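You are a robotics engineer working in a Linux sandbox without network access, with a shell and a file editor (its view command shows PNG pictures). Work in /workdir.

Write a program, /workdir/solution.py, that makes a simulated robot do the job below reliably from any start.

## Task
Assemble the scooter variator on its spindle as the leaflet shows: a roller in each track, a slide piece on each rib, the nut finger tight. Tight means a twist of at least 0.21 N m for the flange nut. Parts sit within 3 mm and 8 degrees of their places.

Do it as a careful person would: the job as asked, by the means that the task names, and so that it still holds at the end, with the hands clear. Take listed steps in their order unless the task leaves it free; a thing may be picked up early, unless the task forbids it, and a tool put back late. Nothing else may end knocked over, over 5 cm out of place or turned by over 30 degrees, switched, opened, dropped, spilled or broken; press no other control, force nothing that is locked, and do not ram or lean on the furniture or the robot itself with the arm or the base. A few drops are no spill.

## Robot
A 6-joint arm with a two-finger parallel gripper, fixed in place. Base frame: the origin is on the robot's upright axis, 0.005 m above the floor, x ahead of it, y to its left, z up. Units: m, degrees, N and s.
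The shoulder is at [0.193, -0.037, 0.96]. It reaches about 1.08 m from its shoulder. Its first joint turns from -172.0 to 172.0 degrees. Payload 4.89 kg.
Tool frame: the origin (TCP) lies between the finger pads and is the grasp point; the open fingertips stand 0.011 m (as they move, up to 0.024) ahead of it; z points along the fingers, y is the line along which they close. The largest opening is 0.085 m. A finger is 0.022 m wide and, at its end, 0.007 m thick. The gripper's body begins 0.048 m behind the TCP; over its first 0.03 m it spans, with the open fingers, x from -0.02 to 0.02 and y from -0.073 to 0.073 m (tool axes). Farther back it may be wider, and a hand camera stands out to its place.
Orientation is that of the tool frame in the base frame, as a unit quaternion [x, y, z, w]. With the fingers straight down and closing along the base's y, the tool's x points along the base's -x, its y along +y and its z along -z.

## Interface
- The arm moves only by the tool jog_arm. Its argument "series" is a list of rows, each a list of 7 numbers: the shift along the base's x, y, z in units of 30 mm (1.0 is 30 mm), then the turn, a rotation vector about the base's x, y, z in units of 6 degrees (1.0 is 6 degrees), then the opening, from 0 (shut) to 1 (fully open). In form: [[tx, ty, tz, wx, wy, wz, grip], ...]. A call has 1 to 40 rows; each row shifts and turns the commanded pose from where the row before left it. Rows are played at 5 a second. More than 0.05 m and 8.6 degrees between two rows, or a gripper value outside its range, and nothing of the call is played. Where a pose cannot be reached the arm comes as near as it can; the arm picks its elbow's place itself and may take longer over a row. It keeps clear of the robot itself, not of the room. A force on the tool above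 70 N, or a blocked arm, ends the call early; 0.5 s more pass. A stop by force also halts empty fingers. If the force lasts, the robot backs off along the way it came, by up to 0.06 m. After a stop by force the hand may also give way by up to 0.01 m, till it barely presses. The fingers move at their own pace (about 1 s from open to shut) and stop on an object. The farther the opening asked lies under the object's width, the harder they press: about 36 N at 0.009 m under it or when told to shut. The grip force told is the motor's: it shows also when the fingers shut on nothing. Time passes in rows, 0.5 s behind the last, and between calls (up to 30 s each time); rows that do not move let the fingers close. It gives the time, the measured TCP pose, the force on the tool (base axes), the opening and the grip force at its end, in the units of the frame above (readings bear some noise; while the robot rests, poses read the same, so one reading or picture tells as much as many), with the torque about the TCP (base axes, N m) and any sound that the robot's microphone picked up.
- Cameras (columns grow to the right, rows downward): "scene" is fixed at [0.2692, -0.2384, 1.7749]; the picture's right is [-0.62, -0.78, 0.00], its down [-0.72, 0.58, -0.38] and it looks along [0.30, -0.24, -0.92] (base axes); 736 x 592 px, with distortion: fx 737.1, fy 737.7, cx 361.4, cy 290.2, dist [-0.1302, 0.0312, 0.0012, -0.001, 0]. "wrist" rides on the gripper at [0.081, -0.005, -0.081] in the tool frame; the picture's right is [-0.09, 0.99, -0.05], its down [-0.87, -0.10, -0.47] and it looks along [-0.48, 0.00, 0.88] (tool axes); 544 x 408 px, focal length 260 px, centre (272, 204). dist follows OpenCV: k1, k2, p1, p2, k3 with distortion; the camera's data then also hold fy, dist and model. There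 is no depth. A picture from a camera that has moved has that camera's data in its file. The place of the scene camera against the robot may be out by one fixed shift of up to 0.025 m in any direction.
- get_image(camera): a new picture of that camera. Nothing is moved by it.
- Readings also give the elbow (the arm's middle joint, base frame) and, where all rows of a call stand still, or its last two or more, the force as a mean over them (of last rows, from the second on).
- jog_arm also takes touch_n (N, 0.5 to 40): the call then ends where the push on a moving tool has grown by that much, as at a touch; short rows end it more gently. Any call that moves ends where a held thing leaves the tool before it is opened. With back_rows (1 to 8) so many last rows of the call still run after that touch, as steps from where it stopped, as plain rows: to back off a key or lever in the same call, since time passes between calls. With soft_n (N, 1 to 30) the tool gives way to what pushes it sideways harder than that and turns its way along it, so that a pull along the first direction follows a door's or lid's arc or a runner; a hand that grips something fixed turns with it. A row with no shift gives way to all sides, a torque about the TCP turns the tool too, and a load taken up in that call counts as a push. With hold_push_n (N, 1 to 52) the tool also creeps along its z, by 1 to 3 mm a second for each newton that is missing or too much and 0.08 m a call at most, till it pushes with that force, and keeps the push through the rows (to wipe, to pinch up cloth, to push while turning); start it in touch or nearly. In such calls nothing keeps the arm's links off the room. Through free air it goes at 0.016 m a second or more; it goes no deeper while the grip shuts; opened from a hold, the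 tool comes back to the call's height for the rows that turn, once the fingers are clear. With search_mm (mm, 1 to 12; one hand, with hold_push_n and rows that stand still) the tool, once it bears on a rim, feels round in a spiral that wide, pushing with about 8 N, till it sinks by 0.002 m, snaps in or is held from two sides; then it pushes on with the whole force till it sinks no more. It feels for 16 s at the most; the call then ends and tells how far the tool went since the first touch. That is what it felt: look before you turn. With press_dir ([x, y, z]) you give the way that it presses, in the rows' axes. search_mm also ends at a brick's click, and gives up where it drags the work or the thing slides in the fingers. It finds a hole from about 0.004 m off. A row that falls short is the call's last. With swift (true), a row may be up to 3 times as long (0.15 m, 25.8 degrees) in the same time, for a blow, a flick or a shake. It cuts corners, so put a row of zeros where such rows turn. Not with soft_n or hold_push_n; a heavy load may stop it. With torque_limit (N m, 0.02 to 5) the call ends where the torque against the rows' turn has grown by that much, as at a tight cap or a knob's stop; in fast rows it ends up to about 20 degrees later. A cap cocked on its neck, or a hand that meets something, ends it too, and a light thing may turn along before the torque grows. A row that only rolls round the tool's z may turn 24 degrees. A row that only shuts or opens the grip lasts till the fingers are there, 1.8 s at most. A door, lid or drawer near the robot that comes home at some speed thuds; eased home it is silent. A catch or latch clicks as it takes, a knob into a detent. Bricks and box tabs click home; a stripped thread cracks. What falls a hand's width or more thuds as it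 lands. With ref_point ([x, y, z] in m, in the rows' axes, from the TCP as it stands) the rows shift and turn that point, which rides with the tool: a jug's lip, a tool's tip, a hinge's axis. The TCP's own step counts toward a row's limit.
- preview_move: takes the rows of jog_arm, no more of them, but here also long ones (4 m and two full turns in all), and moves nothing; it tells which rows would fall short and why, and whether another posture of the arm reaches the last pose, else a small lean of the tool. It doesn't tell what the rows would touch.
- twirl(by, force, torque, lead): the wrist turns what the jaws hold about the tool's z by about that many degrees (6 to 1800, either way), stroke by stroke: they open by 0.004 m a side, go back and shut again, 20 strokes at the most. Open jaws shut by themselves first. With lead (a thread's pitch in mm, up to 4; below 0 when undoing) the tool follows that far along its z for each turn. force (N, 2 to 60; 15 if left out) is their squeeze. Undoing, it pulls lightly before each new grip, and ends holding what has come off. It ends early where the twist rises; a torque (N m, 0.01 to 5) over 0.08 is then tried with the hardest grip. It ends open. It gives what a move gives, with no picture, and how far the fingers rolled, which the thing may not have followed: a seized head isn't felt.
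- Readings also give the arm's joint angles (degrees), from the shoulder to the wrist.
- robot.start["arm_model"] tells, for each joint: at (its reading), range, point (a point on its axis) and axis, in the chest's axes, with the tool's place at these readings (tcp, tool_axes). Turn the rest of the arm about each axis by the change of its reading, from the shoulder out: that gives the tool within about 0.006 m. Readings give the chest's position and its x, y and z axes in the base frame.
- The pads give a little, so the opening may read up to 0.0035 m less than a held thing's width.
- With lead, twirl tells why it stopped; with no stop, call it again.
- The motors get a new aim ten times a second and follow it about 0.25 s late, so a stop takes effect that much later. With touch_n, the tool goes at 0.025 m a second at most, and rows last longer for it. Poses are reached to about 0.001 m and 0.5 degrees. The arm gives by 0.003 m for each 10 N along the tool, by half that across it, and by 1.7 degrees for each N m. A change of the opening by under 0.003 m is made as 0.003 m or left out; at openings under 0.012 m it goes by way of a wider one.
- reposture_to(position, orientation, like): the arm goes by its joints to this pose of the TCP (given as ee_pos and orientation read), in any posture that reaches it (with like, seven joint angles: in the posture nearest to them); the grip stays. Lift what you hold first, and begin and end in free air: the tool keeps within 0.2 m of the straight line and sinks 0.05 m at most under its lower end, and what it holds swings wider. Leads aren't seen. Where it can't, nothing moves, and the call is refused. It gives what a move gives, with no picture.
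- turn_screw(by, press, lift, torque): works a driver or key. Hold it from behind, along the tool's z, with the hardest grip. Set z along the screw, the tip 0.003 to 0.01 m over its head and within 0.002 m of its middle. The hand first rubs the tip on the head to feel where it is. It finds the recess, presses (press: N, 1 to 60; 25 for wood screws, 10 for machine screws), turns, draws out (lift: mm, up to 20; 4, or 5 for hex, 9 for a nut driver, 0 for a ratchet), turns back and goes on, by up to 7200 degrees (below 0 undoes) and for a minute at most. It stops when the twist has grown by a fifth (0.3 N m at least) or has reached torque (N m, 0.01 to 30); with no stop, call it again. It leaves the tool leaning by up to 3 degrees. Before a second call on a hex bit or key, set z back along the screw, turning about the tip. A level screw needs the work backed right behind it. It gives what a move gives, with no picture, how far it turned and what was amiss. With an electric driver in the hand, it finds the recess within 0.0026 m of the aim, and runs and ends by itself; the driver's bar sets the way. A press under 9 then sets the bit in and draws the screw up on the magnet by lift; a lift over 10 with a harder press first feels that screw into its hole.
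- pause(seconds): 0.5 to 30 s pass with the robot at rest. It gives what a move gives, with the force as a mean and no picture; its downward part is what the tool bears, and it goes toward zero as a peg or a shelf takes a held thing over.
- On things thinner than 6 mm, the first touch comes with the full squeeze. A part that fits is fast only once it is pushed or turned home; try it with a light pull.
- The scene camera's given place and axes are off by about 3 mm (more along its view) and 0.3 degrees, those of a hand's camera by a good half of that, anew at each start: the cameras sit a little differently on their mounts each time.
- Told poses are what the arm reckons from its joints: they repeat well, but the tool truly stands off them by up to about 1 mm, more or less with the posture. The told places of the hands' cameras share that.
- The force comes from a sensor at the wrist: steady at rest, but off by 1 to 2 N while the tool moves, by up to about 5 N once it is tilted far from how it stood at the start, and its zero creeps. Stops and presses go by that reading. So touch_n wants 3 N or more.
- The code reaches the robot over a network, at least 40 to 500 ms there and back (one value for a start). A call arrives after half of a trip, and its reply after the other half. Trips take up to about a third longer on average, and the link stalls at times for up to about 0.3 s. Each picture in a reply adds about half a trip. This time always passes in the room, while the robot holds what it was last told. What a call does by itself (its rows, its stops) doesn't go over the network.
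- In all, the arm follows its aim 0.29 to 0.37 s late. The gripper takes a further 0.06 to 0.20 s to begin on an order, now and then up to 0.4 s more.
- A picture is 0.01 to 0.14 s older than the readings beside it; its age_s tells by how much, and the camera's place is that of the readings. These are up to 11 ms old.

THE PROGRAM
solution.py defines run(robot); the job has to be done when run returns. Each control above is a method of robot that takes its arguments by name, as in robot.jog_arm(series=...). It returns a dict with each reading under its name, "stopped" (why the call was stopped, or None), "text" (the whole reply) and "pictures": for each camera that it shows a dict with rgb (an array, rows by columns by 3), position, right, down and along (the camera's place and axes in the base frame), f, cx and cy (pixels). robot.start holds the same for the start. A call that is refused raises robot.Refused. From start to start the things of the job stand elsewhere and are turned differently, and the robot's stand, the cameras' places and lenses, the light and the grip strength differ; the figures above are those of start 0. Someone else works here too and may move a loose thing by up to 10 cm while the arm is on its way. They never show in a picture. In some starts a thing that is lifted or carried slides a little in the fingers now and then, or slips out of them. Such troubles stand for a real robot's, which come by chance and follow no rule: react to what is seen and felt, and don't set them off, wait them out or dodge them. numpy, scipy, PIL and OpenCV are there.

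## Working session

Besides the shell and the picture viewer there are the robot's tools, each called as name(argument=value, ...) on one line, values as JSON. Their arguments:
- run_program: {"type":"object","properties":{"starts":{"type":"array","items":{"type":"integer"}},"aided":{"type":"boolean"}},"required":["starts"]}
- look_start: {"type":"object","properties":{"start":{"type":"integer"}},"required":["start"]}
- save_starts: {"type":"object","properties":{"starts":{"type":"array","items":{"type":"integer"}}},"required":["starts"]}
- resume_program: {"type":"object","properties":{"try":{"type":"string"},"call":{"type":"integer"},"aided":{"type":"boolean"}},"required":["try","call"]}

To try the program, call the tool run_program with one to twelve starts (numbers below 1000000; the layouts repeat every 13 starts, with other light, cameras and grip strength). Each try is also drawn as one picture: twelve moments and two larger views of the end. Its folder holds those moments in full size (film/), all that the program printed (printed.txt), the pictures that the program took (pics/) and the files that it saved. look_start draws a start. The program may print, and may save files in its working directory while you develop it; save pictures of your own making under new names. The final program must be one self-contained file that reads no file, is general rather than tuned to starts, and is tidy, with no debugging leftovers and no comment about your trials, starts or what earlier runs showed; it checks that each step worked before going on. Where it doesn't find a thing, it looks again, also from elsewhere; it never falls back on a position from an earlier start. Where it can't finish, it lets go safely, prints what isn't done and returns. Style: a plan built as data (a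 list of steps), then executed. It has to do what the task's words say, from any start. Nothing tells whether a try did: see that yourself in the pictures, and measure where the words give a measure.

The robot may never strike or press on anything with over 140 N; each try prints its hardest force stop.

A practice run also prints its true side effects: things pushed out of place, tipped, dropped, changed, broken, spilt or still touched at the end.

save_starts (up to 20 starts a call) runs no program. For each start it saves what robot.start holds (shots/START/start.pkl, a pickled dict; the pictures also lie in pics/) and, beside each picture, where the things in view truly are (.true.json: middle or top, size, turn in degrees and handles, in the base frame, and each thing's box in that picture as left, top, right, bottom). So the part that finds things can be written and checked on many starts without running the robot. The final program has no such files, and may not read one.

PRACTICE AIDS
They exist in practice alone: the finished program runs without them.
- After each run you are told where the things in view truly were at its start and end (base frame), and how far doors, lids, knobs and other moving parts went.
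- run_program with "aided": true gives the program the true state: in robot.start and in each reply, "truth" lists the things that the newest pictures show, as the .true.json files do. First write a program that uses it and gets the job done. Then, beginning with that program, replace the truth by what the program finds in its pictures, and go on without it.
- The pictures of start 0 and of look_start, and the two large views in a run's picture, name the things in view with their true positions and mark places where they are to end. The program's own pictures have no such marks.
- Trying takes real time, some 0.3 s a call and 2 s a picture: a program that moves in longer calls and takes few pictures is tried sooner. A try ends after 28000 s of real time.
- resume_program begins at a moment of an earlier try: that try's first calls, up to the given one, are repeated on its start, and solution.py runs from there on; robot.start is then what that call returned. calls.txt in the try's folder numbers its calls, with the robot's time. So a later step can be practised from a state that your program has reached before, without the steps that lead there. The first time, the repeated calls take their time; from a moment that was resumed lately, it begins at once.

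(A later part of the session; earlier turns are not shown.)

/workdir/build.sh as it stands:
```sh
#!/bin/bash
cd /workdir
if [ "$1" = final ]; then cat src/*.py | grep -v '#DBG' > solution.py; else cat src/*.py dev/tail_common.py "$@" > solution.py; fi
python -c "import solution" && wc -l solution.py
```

View /workdir/v/a.png

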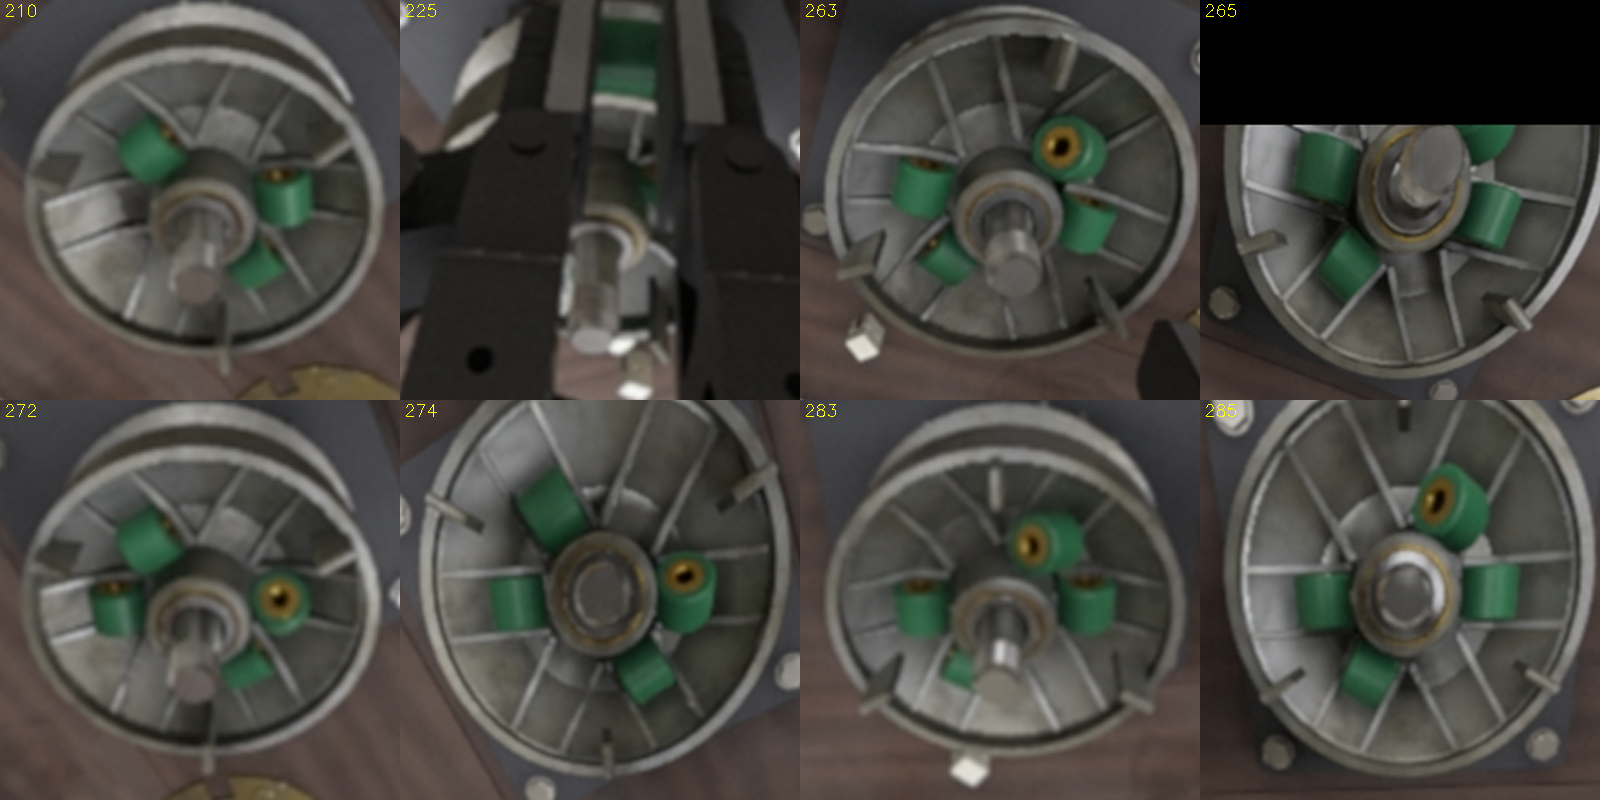

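```bash
cd /workdir && sed -n 214,314p runs/041_start143/calls.txt | cut -c1-100 | awk '{printf "%s %s %s | ", $1,$2,substr($4,1,3)} NR%8==0{print ""}'; python3 dev/crop.py 041_start143 0.692 -0.44 0.793 210 225 263 265 272 274 283 285
```

```text
214 487.4 get | 215 489.4 jog | 216 489.9 get | 217 492.1 jog | 218 493.5 jog | 219 495.9 jog | 220 497.8 jog | 221 499.8 jog | 
222 500.2 get | 223 502.4 jog | 224 510.0 jog | 225 510.4 get | 226 512.3 jog | 227 513.8 jog | 228 515.2 jog | 229 516.6 jog | 
230 518.1 jog | 231 519.5 jog | 232 520.9 jog | 233 522.9 jog | 234 524.2 jog | 235 525.5 jog | 236 527.0 jog | 237 528.9 jog | 
238 530.3 jog | 239 531.5 jog | 240 533.0 jog | 241 534.6 jog | 242 536.1 jog | 243 538.0 jog | 244 539.2 jog | 245 540.4 jog | 
246 542.6 jog | 247 544.0 jog | 248 545.3 jog | 249 550.5 jog | 250 552.4 jog | 251 552.9 get | 252 555.0 jog | 253 555.5 get | 
254 557.9 jog | 255 558.3 get | 256 560.4 jog | 257 560.8 get | 258 563.0 jog | 259 563.5 get | 260 565.5 jog | 261 566.0 get | 
262 575.9 jog | 263 576.3 get | 264 578.5 jog | 265 578.9 get | 266 583.0 jog | 267 585.4 jog | 268 587.1 jog | 269 588.6 jog | 
270 590.6 jog | 271 593.0 jog | 272 593.4 get | 273 595.7 jog | 274 596.1 get | 275 600.7 jog | 276 603.2 jog | 277 604.8 jog | 
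278 607.2 jog | 279 610.6 jog | 280 612.3 jog | 281 614.3 jog | 282 616.6 jog | 283 617.0 get | 284 619.3 jog | 285 619.8 get | 
286 624.4 jog | 287 624.8 get | 288 627.0 jog | 289 627.4 get | 290 630.1 jog | 291 631.6 jog | 292 633.9 jog | 293 635.9 jog | 
294 638.0 jog | 295 638.4 get | 296 640.6 jog | 297 645.6 jog | 298 646.0 get | 299 647.9 jog | 300 649.3 jog | 301 650.9 jog | 
302 652.3 jog | 303 653.8 jog | 304 655.2 jog | 305 656.7 jog | 306 658.1 jog | 307 660.2 jog | 308 661.6 jog | 309 663.2 jog | 
310 665.2 jog | 311 669.8 jog | 312 670.2 get | 313 673.2 jog | 314 673.6 get | 
```

View /workdir/v/a.png

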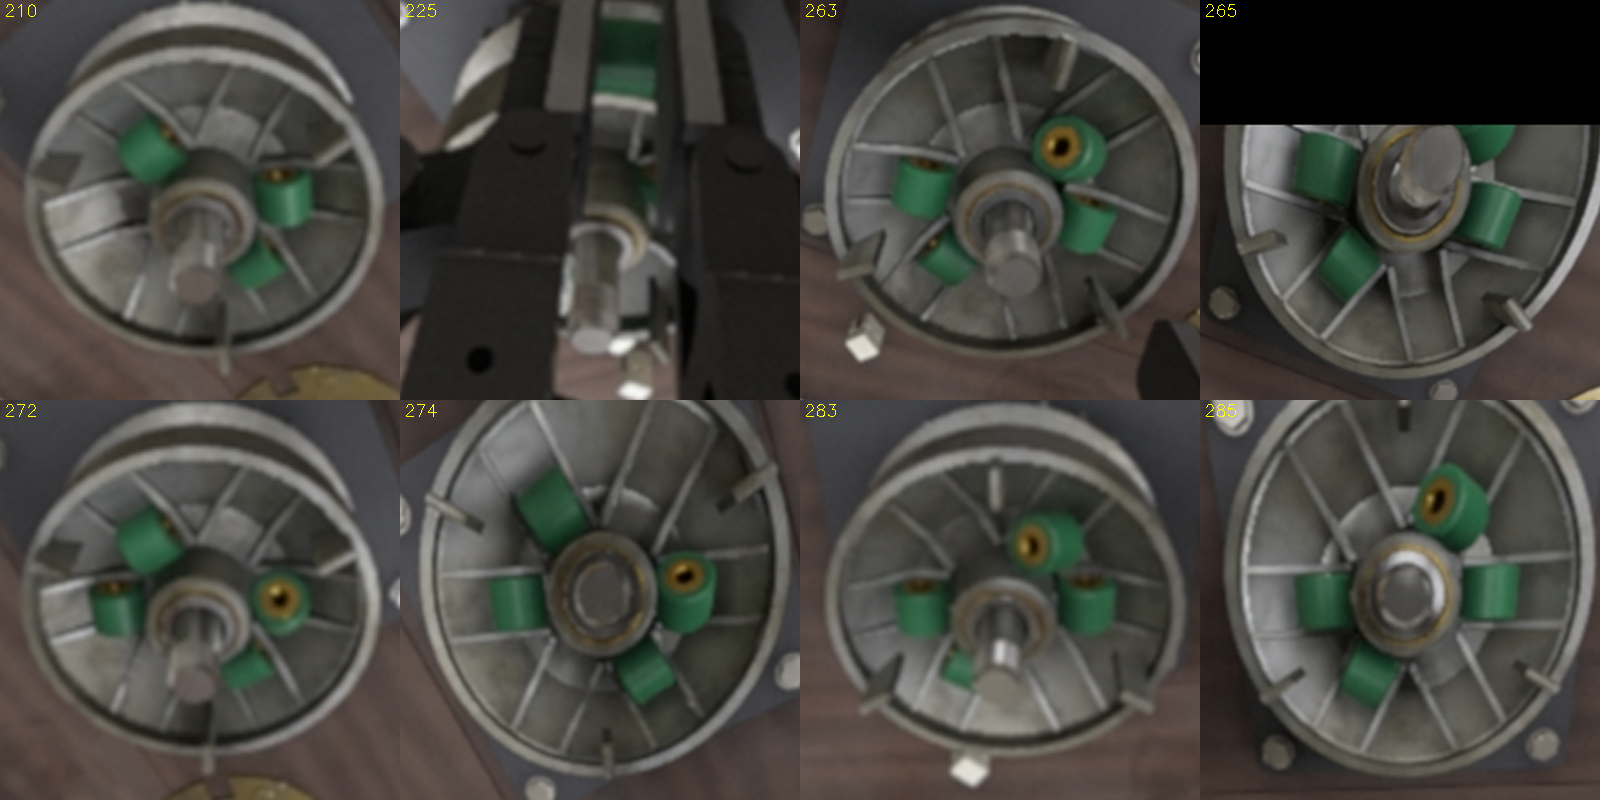

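```bash
cd /workdir && cat src/b_shapes.py src/f_grips.py src/d_arm.py
```

```text
# ------------------------------------------------------------------ models of the parts
# An edge sample is a row: point, tangent, the normals of its two faces, kind, weight and
# its lighter side as seen from above (1 left, -1 right, 0 either).

SHARP, OUTLINE = 0, 1


def line(a, b, first=UP, second=UP, kind=SHARP, weight=1.0, step=1.6, light=0):
    a, b = np.array(a, float), np.array(b, float)
    count = max(2, int(np.linalg.norm(b - a) / step))
    points = a + (b - a) * np.linspace(0, 1, count + 2)[1:-1, None]
    return np.c_[points, np.tile([*unit(b - a), *first, *second, kind, weight, light], (count, 1))]


def strip(a, b, half, step):
    """Both edges of a narrow, light top face that runs along x."""
    return np.vstack([line(a + EY * half * side, b + EY * half * side, step=step, light=-side)
                      for side in (-1, 1)])


def circle(radius, z, face=UP, side=0, kind=SHARP, weight=1.0, count=24, arc=(0, 360), at=(0, 0), light=0):
    """A level circle between a flat face and a wall that faces out (side 1) or in (-1)."""
    out = np.array([heading(a) for a in np.linspace(*arc, 2 * count + 1)[1::2]])
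    flat = np.tile(face, (count, 1))
    return np.c_[out * radius + [*at, z], np.cross(UP, out), flat, out * side if side else flat,
                 np.tile([kind, weight, light], (count, 1))]


def around(count, edges, start=0.0):
    """The edges repeated evenly about the z axis."""
    edges = np.vstack(edges)
    return np.vstack([np.c_[(edges[:, :12].reshape(-1, 3) @ turn(UP * a).T).reshape(-1, 12),
                            edges[:, 12:]] for a in start + np.arange(count) * 360 / count])


def barrel(radius, low, high, weight=1.0, step=2.0):
    """The outline of an upright cylinder's wall."""
    return around(40, [line([radius, 0, low], [radius, 0, high], heading(-4.5), heading(4.5),
                            OUTLINE, weight, step)])


def box(half):
    edges = []
    for i, j, k in ((0, 1, 2), (1, 2, 0), (2, 0, 1)):
        for a, b in itertools.product((-1, 1), repeat=2):
            first, second, along = a * np.eye(3)[i], b * np.eye(3)[j], np.eye(3)[k]
            edges.append(line((first + second - along) * half, (first + second + along) * half,
                              first, second))
    return np.vstack(edges)


def block(half, low, high, at=(0, 0), yaw=0.0):
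    return Solid(Pose([at[0], at[1], low], turn(UP * yaw)), high - low, 0, half)


STANDING, LYING, SIDEWAYS, INVERTED = np.eye(3), turn(EX * 90), turn(EY * 90), turn(EX * 180)


@dataclass(eq=False)
class Kind:
    """A kind of part. Its z axis is its axis of symmetry, upright when it stands."""
    name: str
    edges: np.ndarray
    solids: list              # the last one is what the pads take hold of
    bite: float = 0.0         # how far the fingertips go down over it
    offset: float = 0.0       # how far from the pads' middle it is held for fitting
    rests: tuple = ((STANDING, 0),)   # ways to lie, each with the turn after which it looks the same
    rings: tuple = ()         # radius and height over the bench of the circles that give it away
    colour: tuple = None      # mix of red, green and blue in which it alone stands out
    centred: bool = True      # whether the spindle goes through it

    def __post_init__(self):
        self.edges = np.vstack(self.edges)
        points = self.edges[:, :3]
        self.radius = np.hypot(points[:, 0], points[:, 1]).max()
        self.large = bool(self.radius > 20)       # small parts may lie on it
        self.low = min(s.pose.p[2] for s in self.solids)
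        self.high = max(s.pose.p[2] + s.height for s in self.solids)


BASE_HALF, BASE_TOP, BOLT_AT, DISC_LOW, DISC_TOP, SPINDLE_TOP = 62.0, 5.6, 52.3, 23.0, 38.0, 95.8
TRACK_FLOOR, RIM_TOP, HUB_TOP, HUB_RADIUS, RIB_TOP = 10.7, 28.4, 31.1, 13.3, 38.0
ROLLER_RADIUS, ROLLER_HALF = 7.5, 6.2
SLIDER_HALF, SLOT_TOP = np.array([5.72, 4.8, 8.0]), 1.3
NOTCH_INNER, NOTCH_HALF = 30.1, 5.25
ROLLER_AT, SLIDER_AT = 22.0, 36.6     # from the spindle's axis
RAMP_AT = 33.8                        # the upper end of a track, for a roller
GREEN = (-1.6, 1.4, 0.2)
VARIATOR = cylinder(46, 0, 84)        # the room that it takes when it is complete
RECESS = cylinder(46, 0, DISC_LOW)    # under the base's disc

BASE = Kind("spindle base", [
    circle(45.9, 28.6, count=72), circle(4.65, SPINDLE_TOP, count=16), barrel(5.7, 42, 80, step=4),
    around(4, [line([BASE_HALF, -55, BASE_TOP], [BASE_HALF, 55, BASE_TOP], weight=0.6, step=6),
               circle(5.0, 10.5, count=10, at=(BOLT_AT, BOLT_AT))])],
    [block((BASE_HALF, BASE_HALF), 0, BASE_TOP), cylinder(46, DISC_LOW, 29),
     cylinder(36, 0, 33), cylinder(20, 0, DISC_TOP), cylinder(6, 0, SPINDLE_TOP),
     *(cylinder(6.5, 0, 10.5, (a * BOLT_AT, b * BOLT_AT)) for a in (-1, 1) for b in (-1, 1))])
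BOARD = Kind("parts board", [
    around(2, [line([80, -100, 10], [80, 100, 10], step=6), line([-80, 100, 10], [80, 100, 10], step=6)])],
    [block((80, 100), 0, 10), block((20.5, 3.5), 0, 20, (55, -70)),
     *(block((71, 2.2), 0, 12.5, (0, y)) for y in (7, 23, 62, 78))])
BUSH = Kind("drive bush", [
    circle(9.45, 33.1, UP, 1, count=32), circle(6.0, 32.2), barrel(9.55, 0, 33, step=2.5),
    circle(9.45, 0.1, -UP, 1, count=32), circle(6.0, 1.0, -UP)],
    [cylinder(9.6, 0, 33.2)], bite=18, rests=((STANDING, 0), (LYING, 180)),
    rings=((9.5, 33), (6.35, 33)))
PULLEY = Kind("sliding pulley", [
    circle(45.9, RIM_TOP, count=60, light=1), circle(43.0, RIM_TOP, count=48, light=-1),
    circle(9.8, HUB_TOP, light=-1),
    around(6, [strip([inner, y, low], [outer, y, high], 0.87, 2.4) for y in (-7.65, 7.65)
               for inner, low, outer, high in ((15, 16.5, 23, 16.5), (26, 16.7, 41, 24.5))], start=30),
    around(3, [strip([35.5, 0, 37.1], [43.3, 0, 37.1], 1.1, 1.2)]
           + [line([x, y, low], [x, y, 36.1], EX * out, EY * np.sign(y), OUTLINE, step=2.5)
              for x, low, out in ((34.5, 18, -1), (43.6, 29, 1)) for y in (-1.35, 1.35)])],
    [cylinder(46, 0, 16), *(cylinder(46, 0, top, bore=r) for r, top in ((31, 19), (37, 22), (43.3, RIM_TOP))),
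     *(block((4.75, 1.35), 0, RIB_TOP, heading(a) * 39.25, a) for a in (0, 120, 240)),
     cylinder(HUB_RADIUS, 16, HUB_TOP)], bite=12, rests=((STANDING, 120),),
    rings=((45.9, RIM_TOP), (12.6, HUB_TOP), (9.8, HUB_TOP)))
ROLLER = Kind("roller", [
    *(circle(ROLLER_RADIUS - 0.4, ROLLER_HALF * end, UP * end, 1, OUTLINE) for end in (1, -1)),
    barrel(ROLLER_RADIUS, -ROLLER_HALF, ROLLER_HALF, step=1.3)],
    [cylinder(ROLLER_RADIUS, -ROLLER_HALF, ROLLER_HALF)], bite=4.4, offset=9.5,
    rests=((LYING, 180), (STANDING, 0)), colour=GREEN, centred=False)
PLATE = Kind("ramp plate", [
    circle(12.25, 13.0), circle(5.9, 13.0, count=16),
    around(3, [circle(42, 3.0, count=20, arc=(9, 111)),
               line([NOTCH_INNER, -NOTCH_HALF, 3.0], [NOTCH_INNER, NOTCH_HALF, 3.0]),
               *(line([NOTCH_INNER, y, 3.0], [41.5, y, 3.0]) for y in (-NOTCH_HALF, NOTCH_HALF))])],
    [cylinder(42, 0, 3.0), cylinder(12.25, 3.0, 13.1)], bite=8.2, rests=((STANDING, 120),),
    rings=((42, 3.0), (12.25, 13.0), (5.9, 13.0)))
SLIDER = Kind("slide piece", [box(SLIDER_HALF)],
              [block(SLIDER_HALF[:2], -SLIDER_HALF[2], SLIDER_HALF[2])], bite=6.5,
              rests=((STANDING, 180), (LYING, 180), (SIDEWAYS, 180)), centred=False)
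WASHER = Kind("thrust washer", [
    *(circle(12.4, 1.35 * end, UP * end, 1, OUTLINE, count=40) for end in (1, -1)),
    *(circle(6.4, 1.35 * end, UP * end, -1, OUTLINE) for end in (1, -1))],
    [cylinder(12.5, -1.4, 1.4)], bite=2.7, rests=((STANDING, 0), (turn(EY * 25), 360)),
    rings=((12.4, 4), (6.4, 4)))
NUT = Kind("flange nut", [
    circle(11.95, 1.9, side=1, count=32, weight=0.7), circle(6.1, 12.6),
    around(6, [line([9.0, -5.2, 12.6], [9.0, 5.2, 12.6], UP, EX, step=2),
               line([9.0, 5.2, 2.2], [9.0, 5.2, 12.6], EX, heading(60))]),
    circle(11.95, 0, -UP, count=32), circle(6.4, 0, -UP)],
    [cylinder(12, 0, 2.2), cylinder(9.2, 2.2, 12.6)], bite=8.4,
    rests=((STANDING, 60), (INVERTED, 60), (turn(EY * 105), 360)),
    rings=((6.1, 12.6), (9.4, 12.6), (12, 2)))


@dataclass(eq=False)
class Part:
    kind: Kind
    pose: Pose
    scale: float
    quality: float = 0.0      # share of the model's visible edges found in the pictures

    def at(self, pose):
        return Part(self.kind, pose, self.scale)

    def solids(self):
        return [s.placed(self.pose, self.scale) for s in self.kind.solids]

    def centre(self):
        return self.pose.to_world(UP * (self.kind.low + self.kind.high) / 2 * self.scale)

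    def hull(self):
        return np.vstack([solid.rims() for solid in self.solids()])

    def foot(self):
        return self.hull()[:, 2].min()

    def turned(self, rotation):
        """The same part, turned about its centre."""
        centre = self.centre()
        return self.at(Pose(centre + rotation @ (self.pose.p - centre), rotation @ self.pose.axes))

    def resting(self, spot):
        """The same part, shifted so that it rests on the spot."""
        return self.at(self.pose.shifted(spot - [*self.centre()[:2], self.foot()]))

    def upmost(self):
        """The direction in the part that would be straight up if it lay on a level surface."""
        axes = self.pose.axes
        if self.kind is not SLIDER and abs(axes[2, 2]) < 0.7:
            return unit(UP - axes[:, 2] * axes[2, 2])
        index = abs(axes[2]).argmax() if self.kind is SLIDER else 2
        return axes[:, index] * np.sign(axes[2, index])

    def levelled(self):
        return self.turned(swing(self.upmost(), UP))


def ways_to_lie(kind, scale, spot):
    """The part on the spot, on each of its faces and turned every way."""
    return [Part(kind, Pose(spot, turn(UP * yaw) @ rest), scale).resting(spot)
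            for rest, period in kind.rests for yaw in range(0, max(period, 1), 5 if kind.large else 15)]


def ways_to_lodge(kind, scale, spot):
    """The part at every slant, sunk more or less into uneven ground."""
    return [Part(kind, Pose(spot, axes), scale).resting(spot - UP * sunk)
            for axes, sunk in zip(Rotation.random(200, 0).as_matrix(), itertools.cycle((0, 2.5, 5)))]


# ------------------------------------------------------------------ model of the hand

FULL_OPENING, PAD_HALF, PAD_THICK = 85.0, 11.0, 7.0
WRIST_RADIUS = 45.0


def tip_reach(opening):
    """How far the fingertips stand ahead of the TCP; the fingers swing on parallel links."""
    return float(np.sqrt(57.5 ** 2 - (opening / 2 - 5.5) ** 2)) - 33.3


def finger_slabs(opening):
    """One finger as slabs, each between two sections: z, half width in x, inner y, outer y."""
    tip, y = tip_reach(opening), opening / 2
    pad = [(tip - back, PAD_HALF, y, y + PAD_THICK) for back in (0, 14, 37)]
    links = [(tip - 6, 7, y, y + 10.5), (tip - 10, 7, y, y + 13), (tip - 22, 7, y, y + 13),
             (tip - 37, 7, y, y + 13), (tip - 41, 19.5, y, y + 16), (tip - 49, 19.5, y, y + 32),
             (-62, 19.5, 0, max(63, y + 32)), (-80, 19.5, 0, 68)]
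    return [*zip(pad, pad[1:]), *zip(links, links[1:])]


def finger_points(opening):
    """Points on both fingers and their links, in the tool frame."""
    levels = np.vstack([np.linspace(a, b, 2, endpoint=False) for a, b in finger_slabs(opening)])
    return np.array([[x * half, side * y, z] for z, half, inner, outer in levels
                     for x in (-1, -0.5, 0, 0.5, 1) for y in (inner, outer) for side in (-1, 1)])


def swept_tips(opening, width):
    """Points close together on the area that the fingertips sweep as they shut on that width."""
    return np.array([[x, side * y, tip_reach(max(width, 2 * (y - PAD_THICK)))] for side in (-1, 1)
                     for x in np.linspace(-PAD_HALF, PAD_HALF, 11)
                     for y in np.linspace(width / 2, opening / 2 + PAD_THICK, 6)])


def body_points():
    """Points on the hand's body, its camera and the arm's last link, in the tool frame."""
    camera = itertools.product(range(58, 103, 11), range(-22, 23, 11), (-64, -104))
    plug = itertools.product((-62, -51), range(-18, 19, 12), (-82, -120))
    return np.vstack([*(COMPASS * 42 + UP * z for z in (-80, -105, -130, -180)), list(camera), list(plug)])


BODY_POINTS = body_points()


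# ------------------------------------------------------------------ grips

# Tilts of the hand about the line along which it closes; the camera's side sinks at those below zero.
# Taken at one end of this range and set down at the other, a part tips onto its next face.
TILTS = (-35, -20, -10, 0, 10, 20, 33, 48)
SHIFTS = (0, -4, 4, -7, 7)


def slot_evidence(slider, views, screens):
    """How plainly the views show the dark slot where this pose has it: at +x and underneath.

    A face that is seen without it counts against the pose.
    """
    hx, _, hz = SLIDER_HALF
    faces = ((EX, [[hx, 0, z] for z in np.linspace(1.2 - hz, SLOT_TOP - 1.2, 6)]),
             (-UP, [[x, 0, -hz] for x in np.linspace(-1.5, hx - 1, 6)]))
    evidence = 0.0
    for normal, marks in faces:
        darkness, weight = 0.0, 0.15
        for view in views:
            slot, *legs = (slider.pose.to_world((marks + EY * y) * slider.scale) for y in (0, -3.2, 3.2))
            facing = unit(view.camera.p - slot[0]) @ slider.pose.axes @ normal
            if facing > 0.3 and view.shows(slot).all() and not hidden(slot, view.camera.p, screens).any():
                light = np.minimum(*(view.colours(leg).mean(1) for leg in legs))
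                darkness += facing ** 2 * (0.88 - min(1, np.mean(view.colours(slot).mean(1) / (light + 1))))
                weight += facing ** 2
        evidence += darkness / weight
    return evidence


def lies_right(part):
    """Whether the part lies on the face on which it is fitted."""
    upward = part.upmost() @ part.pose.axes[:, 2]
    if part.kind is ROLLER:
        return abs(upward) < 0.5
    return (abs(upward) if part.kind in (BUSH, WASHER) else upward) > 0.5


def squared(held):
    """A part in the tool frame, as the pads set it straight when they close on its flat sides."""
    if held.kind is ROLLER:
        outward = -EX * np.copysign(1, held.pose.p[0])
        return held.at(Pose(held.pose.p, np.c_[outward, -UP, np.cross(UP, outward)]))
    if held.kind is SLIDER:
        return held.turned(swing(held.pose.axes[:, 1], EY * np.sign(held.pose.axes[1, 1])))
    return held


@dataclass
class Grip:
    cost: float
    axes: np.ndarray          # of the tool
    shift: float              # of the pads' middle from the part's, along the tool's x
    bite: float               # how far the fingertips go down over the part
    up: np.ndarray            # the direction in the part that is to be up when it is set down
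    final: bool               # whether the part can be fitted from this grip
    give: float               # how much higher the fingers may stay if something is in their way
    tool: Pose = None
    opening: float = None     # on the way down
    out: np.ndarray = None    # the sideways shift before the part can be lifted


def washer_grips(washer):
    """So thin a part is pinched with both fingertips on the ground, best beside what it leans on."""
    whole = WASHER.bite + (washer.levelled().foot() - washer.foot()) / washer.scale
    return [Grip(abs(shift) + cost, downward(yaw), shift, bite, UP, True, 1.2)
            for yaw in range(0, 360, 5) for shift in (*SHIFTS, -9, 9)
            for bite, cost in ((whole, 0), (WASHER.bite, 12))]


def corner_grips(part):
    """The last resort in a tight place: the pads' corners pinch a small part, however it lies.

    The lower corners reach into a hollow, the upper ones under the disc.
    """
    lower = itertools.product([1], (-35, 45), (4, 2, 0), (0, -2.5, 2.5))
    upper = itertools.product([-1], (-17, -12, 20), (2, 0, -1.5), (0, -2.5, 2.5, -4.5, 4.5))
    half, grips = np.ptp(part.solids()[-1].rims() @ part.upmost()) / 2, []
    for yaw, (corner, tilt, depth, aside) in itertools.product(range(0, 360, 10), [*lower, *upper]):
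        axes = downward(yaw) @ turn(EY * tilt)
        x, _, z = (heading(yaw) * aside - UP * depth) @ axes
        grips.append(Grip(330 - 30 * corner - 10 * depth + 4 * abs(aside), axes,
                          x + corner * np.copysign(PAD_HALF, axes[2, 0]), (half + z) / part.scale, UP, False, 1.0))
    return [] if part.kind.large else grips


def grip_options(part):
    """Ways to hold a part: to fit it, to tip it onto another face, or just to move it."""
    def give(bite):
        return min(0.7 * (bite - 3), 7)

    kind, up, axis = part.kind, part.upmost(), part.pose.axes[:, 2]
    level, on_end, right = swing(UP, up), abs(up @ axis) > 0.5, lies_right(part)
    square = bearing(level.T @ (part.pose.axes[:, 0] if on_end else axis))
    options, rims = washer_grips(part) if kind is WASHER else [], part.solids()[-1].rims()
    for yaw, tilt in itertools.product(range(0, 360, 15), TILTS):
        skew, crosswise = 0.0, False
        if kind is NUT and on_end:
            skew = abs(wrap(yaw - 90, 60))
        elif kind is SLIDER or not on_end:
            skew = abs(wrap(yaw, 90))
            crosswise = (abs(wrap(yaw, 180)) > 45) != (kind is ROLLER)
        plumb = downward(square + yaw)
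        axes = level @ plumb @ turn(EY * tilt)
        cost, then_up = 0.5 * skew + 0.4 * abs(90 - angle_between(axes[:, 1], UP)), up
        if right:
            cost += 0.4 * abs(tilt)
            if not (skew or crosswise or kind is WASHER) and (kind is ROLLER or not tilt):
                options += [Grip(cost, axes, shift, kind.bite, up, True, give(kind.bite))
                            for shift in {kind.offset, -kind.offset}]
            cost += 30
        elif tilt in (TILTS[0], TILTS[-1]):
            sideways = swing(plumb[:, 1], axes[:, 1])
            axes = sideways @ plumb @ turn(EY * tilt)
            then_up = turn(axes[:, 1] * np.copysign(np.ptp(TILTS), tilt)) @ sideways @ UP
            upright = abs(then_up @ axis) if kind in (BUSH, WASHER) else then_up @ axis
            if not on_end and (upright < 0.7 or skew > 15):
                continue
            cost += skew
        else:
            cost += 0.4 * abs(tilt) + 40 + 10 * crosswise
        bite = kind.bite if right and not (tilt or kind is ROLLER) else np.ptp(rims @ up) / 2 + 3.5
        options += [Grip(cost + 1.2 * abs(shift), axes, shift, bite, then_up, False, give(bite)) for shift in SHIFTS]
    return options + corner_grips(part)


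def placed_grip(part, grip, gap, obstacles, out):
    """The grip with the tool's pose and opening, as deep as the obstacles allow, or None.

    The fingers have to be free to draw the part out by that shift, or past it to one side.
    """
    rims, axes = part.solids()[-1].rims(), grip.axes
    opening = np.ptp((rims if lies_right(part) else part.hull()) @ axes[:, 1]) + 2 * gap
    depth = grip.bite * part.scale - np.ptp(rims @ part.upmost()) / 2
    tool = Pose(rims.mean(0) + axes @ [grip.shift, 0, depth - tip_reach(np.ptp(rims @ axes[:, 1]))], axes)
    fingers = tool.to_world(np.vstack([finger_points(opening), swept_tips(opening, opening - 2 * gap)]))
    spare = 0.05 if part.kind is WASHER and grip.final else 0.9
    for lift in np.linspace(0, grip.give, 7):
        room = clearance(fingers + UP * lift, obstacles, 2)
        for by in (0, 25, -25, 45, -45) if room >= spare else ():
            way = turn(UP * by) @ out / np.cos(np.radians(by))
            if all(clearance(fingers + UP * lift + way * t, obstacles, 2) >= spare for t in (0.5, 1)):
                return replace(grip, tool=tool.shifted(UP * lift), opening=opening, out=way,
                               final=grip.final and (part.kind is WASHER or not way.any()))
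        if room + grip.give - lift < spare:
            break
    return None


# ------------------------------------------------------------------ the arm

ROW_SHIFT, ROW_TURN = 30.0, 6.0       # the units of a row
MAX_ROWS, MAX_ROLL = 40, 168.0


class Links:
    """What the arm can reach, from the joint model given at the start."""

    def __init__(self, start):
        model = start["arm_model"]
        point, axis = np.array(model["point"]) * 1000, np.array(model["axis"])
        self.shoulder = point[0] + np.array(start["chest position"]) * 1000
        self.length = sum(np.linalg.norm(np.cross(point[b] - point[a], axis[1])) for a, b in ((1, 3), (3, 4)))
        self.aside = (point[6] - point[0]) @ axis[1]
        self.wrist = abs((point[6] - point[5]) @ axis[5])
        self.hand = (np.array(model["tcp"]) * 1000 - point[5]) @ axis[6]

    def facing(self, tool):
        """The first joint's angle."""
        centre = tool.p - self.hand * tool.axes[:, 2] - self.shoulder
        return bearing(centre) - np.degrees(np.arcsin(min(1, self.aside / np.hypot(*centre[:2]))))

    def roll(self, tool):
        """How far the last joint stands from the middle of its range."""
        return wrap(lean_and_yaw(tool.axes)[1] - self.facing(tool))

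    def wrist_joints(self, tool):
        """The centres of the three wrist joints, from the hand to the forearm."""
        z, side = tool.axes[:, 2], heading(self.facing(tool) + 90)
        return tool.p - np.cumsum([self.hand * z, self.wrist * unit(np.cross(z, side)), self.aside * side], 0)

    def wrist_points(self, tool):
        """Points along the axes of the wrist's housings."""
        joints = self.wrist_joints(tool)
        ways = unit(np.diff(joints, axis=0, prepend=[tool.p]))
        return np.vstack([joints + 18 * ways, joints - 45 * ways])

    def slack(self, tool):
        """How much farther the arm could stretch."""
        return self.length - np.linalg.norm(self.wrist_joints(tool)[-1] - self.shoulder)

    def reaches(self, tool):
        return self.slack(tool) > 8 and abs(self.roll(tool)) < MAX_ROLL

    def nearest(self, tool):
        """The pose, drawn toward the robot and turned until it is within reach."""
        while self.slack(tool) < 10 and apart(tool.p, self.shoulder) > 300:
            tool = tool.shifted(3 * heading(bearing(self.shoulder - tool.p)))
        roll = self.roll(tool)
        return Pose(tool.p, tool.axes @ turn(UP * (roll - np.clip(roll, -MAX_ROLL, MAX_ROLL))))


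class Arm:
    """The arm with its gripper and its hand camera."""

    def __init__(self, robot):
        self.robot, self.links = robot, Links(robot.start)
        self.reading = robot.start
        self.home = self.aim = self.pose
        self.asked_opening, self.trail, self.slipped = FULL_OPENING, [], False
        self.told_mount = self.pose.inverse() @ camera_pose(robot.start["pictures"]["wrist"])
        self.mount = self.told_mount.shifted(0)

    @property
    def pose(self):
        return Pose(np.array(self.reading["ee_pos"]) * 1000,
                    Rotation.from_quat(self.reading["orientation"]).as_matrix())

    @property
    def opening(self):
        return float(np.clip(self.reading["opening"] * 1000, 0, FULL_OPENING))

    @property
    def holds(self):
        """Whether what the fingers took still keeps them from closing as far as they were asked to."""
        return self.opening > self.asked_opening + 1.8 and not self.slipped

    def call(self, control, aim=None, **arguments):
        """Runs one of the robot's controls; returns why it stopped early, if it did.

        The arm lands with some scatter round the commanded pose, so each reading corrects
        what is known of that pose only in part.
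        """
        self.reading = getattr(self.robot, control)(**arguments)
        self.aim = self.pose
        self.slipped |= "left the tool" in (self.reading["stopped"] or "")
        if aim is not None and not self.reading["stopped"]:
            shift, twist = self.aim.p - aim.p, rotvec_of(self.aim.axes @ aim.axes.T)
            if np.linalg.norm(shift) < 1.5 and np.linalg.norm(twist) < 1:
                self.aim = Pose(aim.p + 0.3 * shift, turn(0.3 * twist) @ aim.axes)
        return self.reading["stopped"]

    def _row(self, shift=(0, 0, 0), rotvec=(0, 0, 0)):
        return [*(float(s / ROW_SHIFT) for s in shift), *(float(r / ROW_TURN) for r in rotvec),
                float(np.clip(self.asked_opening / FULL_OPENING, 0, 1))]

    def way(self, start, goal, pace):
        """Poses a row apart along a straight line, with the hand turning the way that its last joint allows."""
        (lean, yaw), (end_lean, _) = lean_and_yaw(start.axes), lean_and_yaw(goal.axes)
        links = self.links
        spin = wrap(links.facing(goal) - links.facing(start)) + links.roll(goal) - links.roll(start)
        count = 1 + int(max(np.linalg.norm(goal.p - start.p) / pace,
                            (abs(spin) + np.linalg.norm(end_lean - lean)) / min(pace, 8.4)))
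        poses = [Pose(start.p + (goal.p - start.p) * t,
                      turn(lean + (end_lean - lean) * t) @ downward(yaw + spin * t))
                 for t in np.linspace(0, 1, count + 1)]
        poses[1:-1] = [pose if links.slack(pose) > 4 else links.nearest(pose) for pose in poses[1:-1]]
        return poses

    def move(self, *goals, opening=None, pace=40.0, rest=0, **limits):
        """Moves through the goals at pace millimetres or degrees a row; returns why it stopped early."""
        if opening is not None:
            self.asked_opening = opening
        poses = [self.aim]
        for goal in goals:
            poses += self.way(poses[-1], goal, pace)[1:]
        poses += poses[-1:] * rest
        self.trail = poses
        for first in range(0, len(poses) - 1, MAX_ROWS):
            leg = poses[first:first + MAX_ROWS + 1]
            rows = [self._row(b.p - a.p, rotvec_of(b.axes @ a.axes.T)) for a, b in zip(leg, leg[1:])]
            stopped = self.call("jog_arm", leg[-1], series=rows, **limits)
            if stopped:
                return stopped
        return None

    def back_off(self):
        """Goes back a few rows along the way it came."""
        here = np.argmin([np.linalg.norm(pose.p - self.aim.p) + 100 * np.linalg.norm(pose.axes - self.aim.axes)
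                          for pose in self.trail])
        self.move(*self.trail[max(here - 4, 0):max(here, 1)][::-1], pace=15)

    def lower(self, height, force=4.0, pace=2.5):
        """Sinks to that height, or until the hand or its load touches; returns the way left."""
        self.move(self.aim.shifted(UP * (height - self.aim.p[2])), pace=pace, touch_n=force)
        return float(self.pose.p[2] - height)

    def rise(self, by, pace=12.0):
        straight = self.aim.shifted(UP * min(by, 20))
        return self.move(straight, self.links.nearest(self.aim.shifted(UP * by)), pace=pace)

    def settle(self, goal, within):
        """Comes down to the goal, anew until the TCP stands within so much of it along the tool's x and y."""
        self.move(goal, pace=6)
        for attempt in range(10):
            if np.all(abs(goal.to_local(self.pose.p)[:2]) < np.add(within, 0.015 * attempt)):
                break
            self.move(goal.shifted(UP * 2), goal, pace=3)
        _SETTLE.append(attempt)  #DBG

    def grip(self, opening):
        self.move(opening=opening, rest=2)
        self.slipped = False

    def twirl(self, torque, pitch):
        """Screws in what the fingers hold, for some strokes; returns why it stopped. It ends open."""
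        stopped = self.call("twirl", by=1800, torque=torque, lead=pitch)
        self.asked_opening = self.opening
        return stopped

    def look(self):
        picture = self.robot.get_image(camera="wrist")["pictures"]["wrist"]
        seen_from = camera_pose(picture) @ self.told_mount.inverse()
        tool = Pose(0.7 * self.pose.p + 0.3 * seen_from.p, seen_from.axes)
        return View(picture, tool, self.mount, self.opening)
```

```bash
cd /workdir && cp solution.py /tmp/solution_final_041.py && ./build.sh && cat dev/tail_common.py && cat dev/tail_drop.py && M=45 Z=520 C=3 python3 dev/crop.py 041_start143 0.692 -0.40 0.81 186 225 298; ls runs/041_start143/pics | grep png | sed -n 44,56p | tr '\n' ' '
```

```text
2254 solution.py

# ---------------------------------------------------------------- DEV ONLY
import pickle as _pickle, time as _time, traceback as _tb
np.set_printoptions(suppress=True, linewidth=170, precision=2)
VIEWS = []
_look = Arm.look
def _logged_look(self):
    v = _look(self); v.index = len(VIEWS)
    VIEWS.append(dict(rgb=cv2.imencode('.png', v.rgb)[1], f=float(v.focal[0]), told=(v.told.p, v.told.axes), tool=(v.tool.p, v.tool.axes), opening=self.opening,
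                      mount=(self.mount.p, self.mount.axes), clock=self.reading['clock'], truth=self.reading.get('truth')))
    return v
Arm.look = _logged_look
def _dump(**extra):
    _pickle.dump(dict(views=VIEWS, **extra), open('views.pkl', 'wb'))
_JOB = []; MARKS = []; _SETTLE = []
def _mark(tag, part, views):
    MARKS.append((tag, part.kind.name, part.pose.p, part.pose.axes, part.scale, part.quality, [v.index for v in views]))
def _after_survey(job): pass
_run = run
import builtins as _b
_LOG = []
def print(*a):
    _LOG.append(' '.join(str(x) for x in a))
    if len(a) == 1 and ('Stopped' in str(a[0]) or 'again' in str(a[0])): _b.print(*a)
def run(robot):
    t = _time.time()
    try:
        _run(robot)
    except Exception:
        _LOG.append(_tb.format_exc()); _b.print(_tb.format_exc()[-300:])
    finally:
        job = _JOB[0]; b = job.bench.base if job.bench else None
        _dump(truth=robot.start.get('truth'), marks=MARKS, mount=(job.arm.mount.p, job.arm.mount.axes), **(dict(base=(b.pose.p, b.pose.axes, b.scale)) if b else {}))
        _LOG.append('real %.0f s, cpu %.0f s' % (_time.time() - t, _time.process_time()))
        open('log.txt', 'w').write('\n'.join(_LOG) + '\n')
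_ASIDE = [0] * 99
_call = Arm.call
_KEYS = set()
def _logged_call(self, control, aim=None, **a):
    r = _call(self, control, aim, **a)
    if not _KEYS: _KEYS.update(self.reading); _KEYS.update(['mean force', 'fingers rolled', 'strokes', 'truth', 'pictures'])
    for k in [k for k in set(self.reading) - _KEYS if not k.startswith(('stop', 'twirl'))]: print('   NOTE', k, str(self.reading[k])[:120], self.reading['clock'])
    if r and 'as much as was asked' not in r and control != 'twirl': print('   STOP', r[:110], self.reading['clock'])
    return r
Arm.call = _logged_call
def _cand(*a): pass
_travel = Handler.travel; _hover = Job.hover; _DROPPED = set(); _RNG = []
def _dropping_hover(self, seats, height, outward=0):
    seat = _hover(self, seats, height, outward); arm = self.arm
    if not _RNG: _RNG.append(np.random.default_rng(int(self.bench.scale * 1e6)))
    rng = _RNG[0]; n = len(self.bench.fitted); kind = self.hand.held.kind
    if n not in _DROPPED:
        _DROPPED.add(n)
        if rng.random() < DROP.get(kind, 0):
            out = heading(rng.uniform(0, 360) if kind.centred else seat.yaw + rng.uniform(-90, 90)) * rng.choice([0, 0, 0, 10, 25, 50])
            arm.move(arm.aim.shifted(out + UP * 2))
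            print('DROP again', kind.name, out.round(), len(VIEWS))
            asked = arm.asked_opening; arm.grip(arm.opening + 5); arm.grip(asked); self.hand.check_load()
    return seat
Job.hover = _dropping_hover
DROP = {BUSH: .5, PULLEY: .35, ROLLER: .2, PLATE: .5, SLIDER: .4, WASHER: .7, NUT: .9}
174_wrist.png 185_wrist.png 187_wrist.png 200_wrist.png 202_wrist.png 205_wrist.png 207_wrist.png 213_wrist.png 217_wrist.png 226_wrist.png 228_wrist.png 242_wrist.png 244_wrist.png 
```

run_program(starts=[143], aided=false)

```text
start 143: the program ran to its end; ended at 1182 s after 523 calls; force stops 0; side effects: none; picture: runs/042_start143/film.png
truly, at the start (base frame, m): steel drive bush middle [0.586, -0.378, 0.752], turned -45.0 degrees; sliding pulley middle [0.801, -0.302, 0.754], turned -142.0 degrees; green roller middle [0.571, -0.734, 0.743], turned 92.0 degrees; green roller middle [0.581, -0.429, 0.741], turned 68.0 degrees; green roller middle [0.639, -0.581, 0.743], turned -100.0 degrees; green roller middle [0.735, -0.324, 0.743], turned 19.0 degrees; green roller middle [0.464, -0.704, 0.743], turned 125.0 degrees; green roller middle [0.693, -0.295, 0.743], turned -176.0 degrees; gold ramp plate middle [0.845, -0.398, 0.742], turned -64.0 degrees; white slide piece middle [0.737, -0.534, 0.743], turned 177.0 degrees; white slide piece middle [0.662, -0.313, 0.743], turned 65.0 degrees; white slide piece middle [0.648, -0.28, 0.743], turned -17.0 degrees; black thrust washer middle [0.513, -0.529, 0.748], turned -158.0 degrees; flange nut middle [0.519, -0.37, 0.741], turned -50.0 degrees
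truly, at the end (base frame, m): sliding pulley middle [0.692, -0.44, 0.793], turned -142.0 degrees; gold ramp plate middle [0.692, -0.441, 0.814], turned -22.0 degrees; white slide piece middle [0.678, -0.475, 0.811], turned -113.0 degrees; white slide piece middle [0.669, -0.412, 0.811], turned 127.0 degrees; white slide piece middle [0.728, -0.436, 0.811], turned 9.0 degrees; black thrust washer middle [0.693, -0.441, 0.822], turned -54.0 degrees; flange nut middle [0.693, -0.441, 0.829], turned -63.0 degrees; scooter variator leaflet middle [0.844, -0.647, 0.875], turned -142.0 degrees
roller 2 into a track: the part slipped out of the fingers; trying again
roller 4 into a track: the part slipped out of the fingers; trying again
```

```bash
cd /workdir && sed -n 1,95p runs/042_start143/log.txt | cut -c1-150
```

```text
rough q 0.85
located q 0.75 [-1.46  5.05  8.6 ]
base [ 692.75 -440.39  734.89] scale 1.0081 q 0.77 dz -3.67 spindle top [ 0.12 -0.04 -0.11] tilt 0.12
stock [] 14 of 14
inspect drive bush [10, 11] q 0.68 moved [-0.12  0.04 -0.26] foot -0.3 lean 0.6 tilt 1
pick drive bush final True lean [ 0. -0.  0.] roll 4 open 27.2 tips 15.7 
  left 0.2 width 19.2 view 12 q 0.50 before [-0.14  0.27 22.89] after [-0.39 -0.12 22.89] dyaw -0.0
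  in hand 13 [-0.09  0.05 -0.05] [ 0.   -0.38  0.03] q 0.51 0.51 px 0.2 open 19.2 
  over [-0.09 -0.23 61.69] roll -0 lean [-0.09  0.32  0.  ]
  bears, left 0.09 [ 0.51 -0.53  0.09] stopped in row 27: the force o
  confirm OK e bush [14, 15] q 0.62 [ 0.73 -0.54 -1.24] lean 2.1 r 1.6 z 36.8 t 144.1
inspect sliding pulley [16, 17] q 0.71 moved [-0.01 -0.05 -0.69] foot 0.1 lean 0.1 tilt 0
pick sliding pulley final True lean [ 0. -0.  0.] roll -6 open 34.6 tips 20.1 
  left 0.7 width 26.0 view 18 q 0.78 before [ 0.09  0.11 23.62] after [ 0.12 -0.11 23.65] dyaw -0.2
  in hand 19 [-0.09  0.02  0.36] [ 0.   0.3 -0.1] q 0.74 0.76 px 0.3 open 26.0 
  over [-0.24 -0.16 62.49] roll 6 lean [-0.29  0.05  0.  ]
  bears, left 1.49 [-0.08 -0.35  1.49] stopped in row 27: the force o
  confirm OK pulley [20, 21] q 0.71 [-0.   -0.18  1.33] lean 0.3 r 0.2 z 38.4 t 194.1
inspect roller [22, 23] q 0.88 moved [-0.62  1.28  1.24] foot -0.1 lean 4.2 tilt 94
pick roller final True lean [-0.  0.  0.] roll 14 open 20.5 tips 11.2 
  left -0.2 width 12.4 view 24 q 0.67 before [-9.17 -0.57 27.46] after [-9.64 -0.   27.47] dyaw -0.0
  in hand 25 [-0.54  0.    1.05] [0.   0.11 0.24] q 0.56 0.63 px 0.4 open 12.4 
     pulley [-0.06  0.02] -0.2 q 0.50
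  bears, left -0.97 [-0.92 -0.97 -0.65] stopped in row 5: the force on
     pulley [0.26 0.27] 1.3 q 0.70
  confirm OK roller [26, 27] q 0.74 [ 0.13 -1.2   0.15] lean 2.1 r 22.5 z 56.7 t 238.0
inspect roller [28, 29] q 0.85 moved [-0.05 -0.15  0.09] foot 0.6 lean 1.5 tilt 92
pick roller final True lean [0. 0. 0.] roll 56 open 20.5 tips 11.5 
  left -0.2 width 12.4 view 30 q 0.73 before [-9.55 -0.36 27.2 ] after [-9.45  0.   27.2 ] dyaw -1.2
   STOP stopped in row 7: the held thing left the tool; the commanded pose is now the measured one 262.8
LOST stopped in row 7: the held thing left the tool; the commanded pose is now the measured one 262.8 [-93.53 -71.96  80.81]
roller 2 into a track: the part slipped out of the fingers; trying again
     pulley [-0.01  0.32] 1.3 q 0.52
stock [] 11 of 11
inspect roller [37, 38] q 0.89 moved [-0.12 -0.21 -0.02] foot 0.4 lean 1.2 tilt 89
pick roller final True lean [-0. -0.  0.] roll 41 open 20.5 tips 11.3 
  left 0.1 width 12.4 view 39 q 0.68 before [-9.27  0.15 27.45] after [-9.18  0.   27.45] dyaw -1.6
  in hand 40 [-0.37 -0.    0.22] [ 0.   -0.5   0.18] q 0.51 0.56 px 0.3 open 12.4 
     pulley [-0.13  0.01] 1.3 q 0.51
  bears, left -0.07 [-0.51 -0.07 -0.26] stopped in row 5: the force on
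     pulley [-0.09  0.05] 3.0 q 0.73
  confirm OK roller [41, 42] q 0.72 [-0.96 -1.08 -0.19] lean 2.0 r 21.1 z 56.3 t 337.1
inspect roller [43, 44] q 0.89 moved [-0.27 -0.4  -0.82] foot -0.5 lean 4.0 tilt 86
pick roller final True lean [-0. -0.  0.] roll -46 open 20.5 tips 11.2 
  left 0.7 width 12.4 view 45 q 0.75 before [-9.2  -0.58 27.71] after [-9.4  -0.   27.71] dyaw -0.6
  in hand 46 [-0.46 -0.01  0.8 ] [0.   0.04 0.67] q 0.72 0.76 px 0.3 open 12.4 
     pulley [-0.1   0.02] 3.0 q 0.47
  bears, left -0.17 [ 0.13 -0.17  0.41] stopped in row 5: the force on
     pulley [0.18 0.9 ] -2.3 q 0.72
  confirm OK roller [47, 48] q 0.66 [-1.89 -1.79 -0.04] lean 5.6 r 23.5 z 56.5 t 384.9
inspect roller [49, 50] q 0.78 moved [-0.22 -0.18 -1.09] foot -0.9 lean 10.5 tilt 79
pick roller final True lean [ 0. -0.  0.] roll -22 open 20.5 tips 10.7 
  left -0.1 width 12.7 view 51 q 0.71 before [-9.02 -0.01 27.21] after [-9.33 -0.   27.2 ] dyaw -1.7
   STOP stopped in row 5: the held thing left the tool; the commanded pose is now the measured one 408.9
LOST stopped in row 5: the held thing left the tool; the commanded pose is now the measured one 408.9 [267.12 154.99  79.11]
roller 4 into a track: the part slipped out of the fingers; trying again
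     pulley [-0.01  0.7 ] -2.2 q 0.52
stock [] 9 of 9
inspect roller [58, 59, 60, 61] q 0.74 moved [-1.35 -0.66 -0.39] foot -0.2 lean 4.4 tilt 94
pick roller final True lean [-0.  0.  0.] roll -23 open 20.5 tips 11.0 
  left 0.4 width 12.4 view 62 q 0.71 before [-9.32  0.13 27.6 ] after [-9.7 -0.  27.6] dyaw -0.8
  in hand 63 [-0.61 -0.01  0.92] [0.   0.12 0.14] q 0.55 0.59 px 0.2 open 12.4 
     pulley [ 0.45 -0.48] -2.2 q 0.39
  bears, left -0.47 [-0.21 -0.47  0.4 ] stopped in row 5: the force on
     pulley [0.15 0.46] -4.3 q 0.64
  confirm OK roller [64, 65] q 0.80 [ 0.55  0.51 -0.84] lean 1.7 r 21.0 z 55.7 t 496.1
true up sliding pulley [ 0.15 -0.46 -0.  ] -4.3
     pulley [-0.05  0.26] 0.1 q 0.66
inspect roller [68, 69] q 0.82 moved [0.42 0.12 0.33] foot 0.5 lean 8.5 tilt 9
  not level 0.73
pick roller final False lean [-33. -12.   0.] roll -27 open 17.6 tips 2.2 
  left -0.0 width 15.1 view 70 q 0.43 before [ 2.46 -0.38 23.48] after [ 3.8   0.01 22.56] dyaw -0.2
  set down [  45.  -105.     7.5] left 0.5 lean [ 47. -11.   0.] drop 5.3
inspect roller [71, 72, 73, 74] q 0.83 moved [-2.   -0.75 -0.15] foot -0.3 lean 1.6 tilt 92
pick roller final True lean [ 0. -0.  0.] roll 38 open 20.5 tips 10.7 
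  left 0.0 width 12.4 view 75 q 0.64 before [-9.29  0.19 27.35] after [-9.17  0.   27.35] dyaw -0.7
  in hand 76 [-0.68  0.    0.64] [-0.    0.1   0.19] q 0.52 0.58 px 0.3 open 12.4 
     pulley [-0.1   0.26] 0.1 q 0.43
  bears, left -0.66 [-0.36 -0.66  0.32] stopped in row 5: the force on
     pulley [-0.18  0.98] -1.0 q 0.56
  confirm OK roller [77, 78] q 0.73 [ 0.2  -1.15  0.29] lean 0.3 r 21.7 z 56.9 t 616.3
inspect roller [79, 80] q 0.83 moved [ 1.09  1.14 -1.47] foot 0.2 lean 9.6 tilt 10
  not level 0.73
pick roller final False lean [ 40. -27.   0.] roll -76 open 23.0 tips 1.8 
  left 0.4 width 15.1 view 81 q 0.54 before [-3.76 -0.11 23.86] after [-3.66 -0.03 23.97] dyaw -0.1
  set down [-105.   -75.     7.5] left 0.3 lean [-35.   2.   0.] drop 0.2
inspect roller [82, 83] q 0.89 moved [-1.5   1.21  0.28] foot 0.2 lean 0.6 tilt 89
pick roller final True lean [ 0. -0.  0.] roll 32 open 20.5 tips 11.0 
  left 0.2 width 12.4 view 84 q 0.68 before [-9.84  0.13 27.4 ] after [-9.86  0.   27.4 ] dyaw 0.1
  in hand 85 [-0.48 -0.    0.64] [-0.   -0.24  0.17] q 0.74 0.75 px 0.1 open 12.4 
     pulley [-0.    0.68] -1.0 q 0.51
  bears, left 0.44 [-0.23  0.44 -0.13] stopped in row 5: the force on
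     pulley [-1.    0.65] -0.2 q 0.70
  confirm OK roller [86, 87] q 0.69 [-0.28  1.05  0.65] lean 1.6 r 22.0 z 57.2 t 701.5
true up sliding pulley [ 1.19  0.07 -0.  ] -0.2
```

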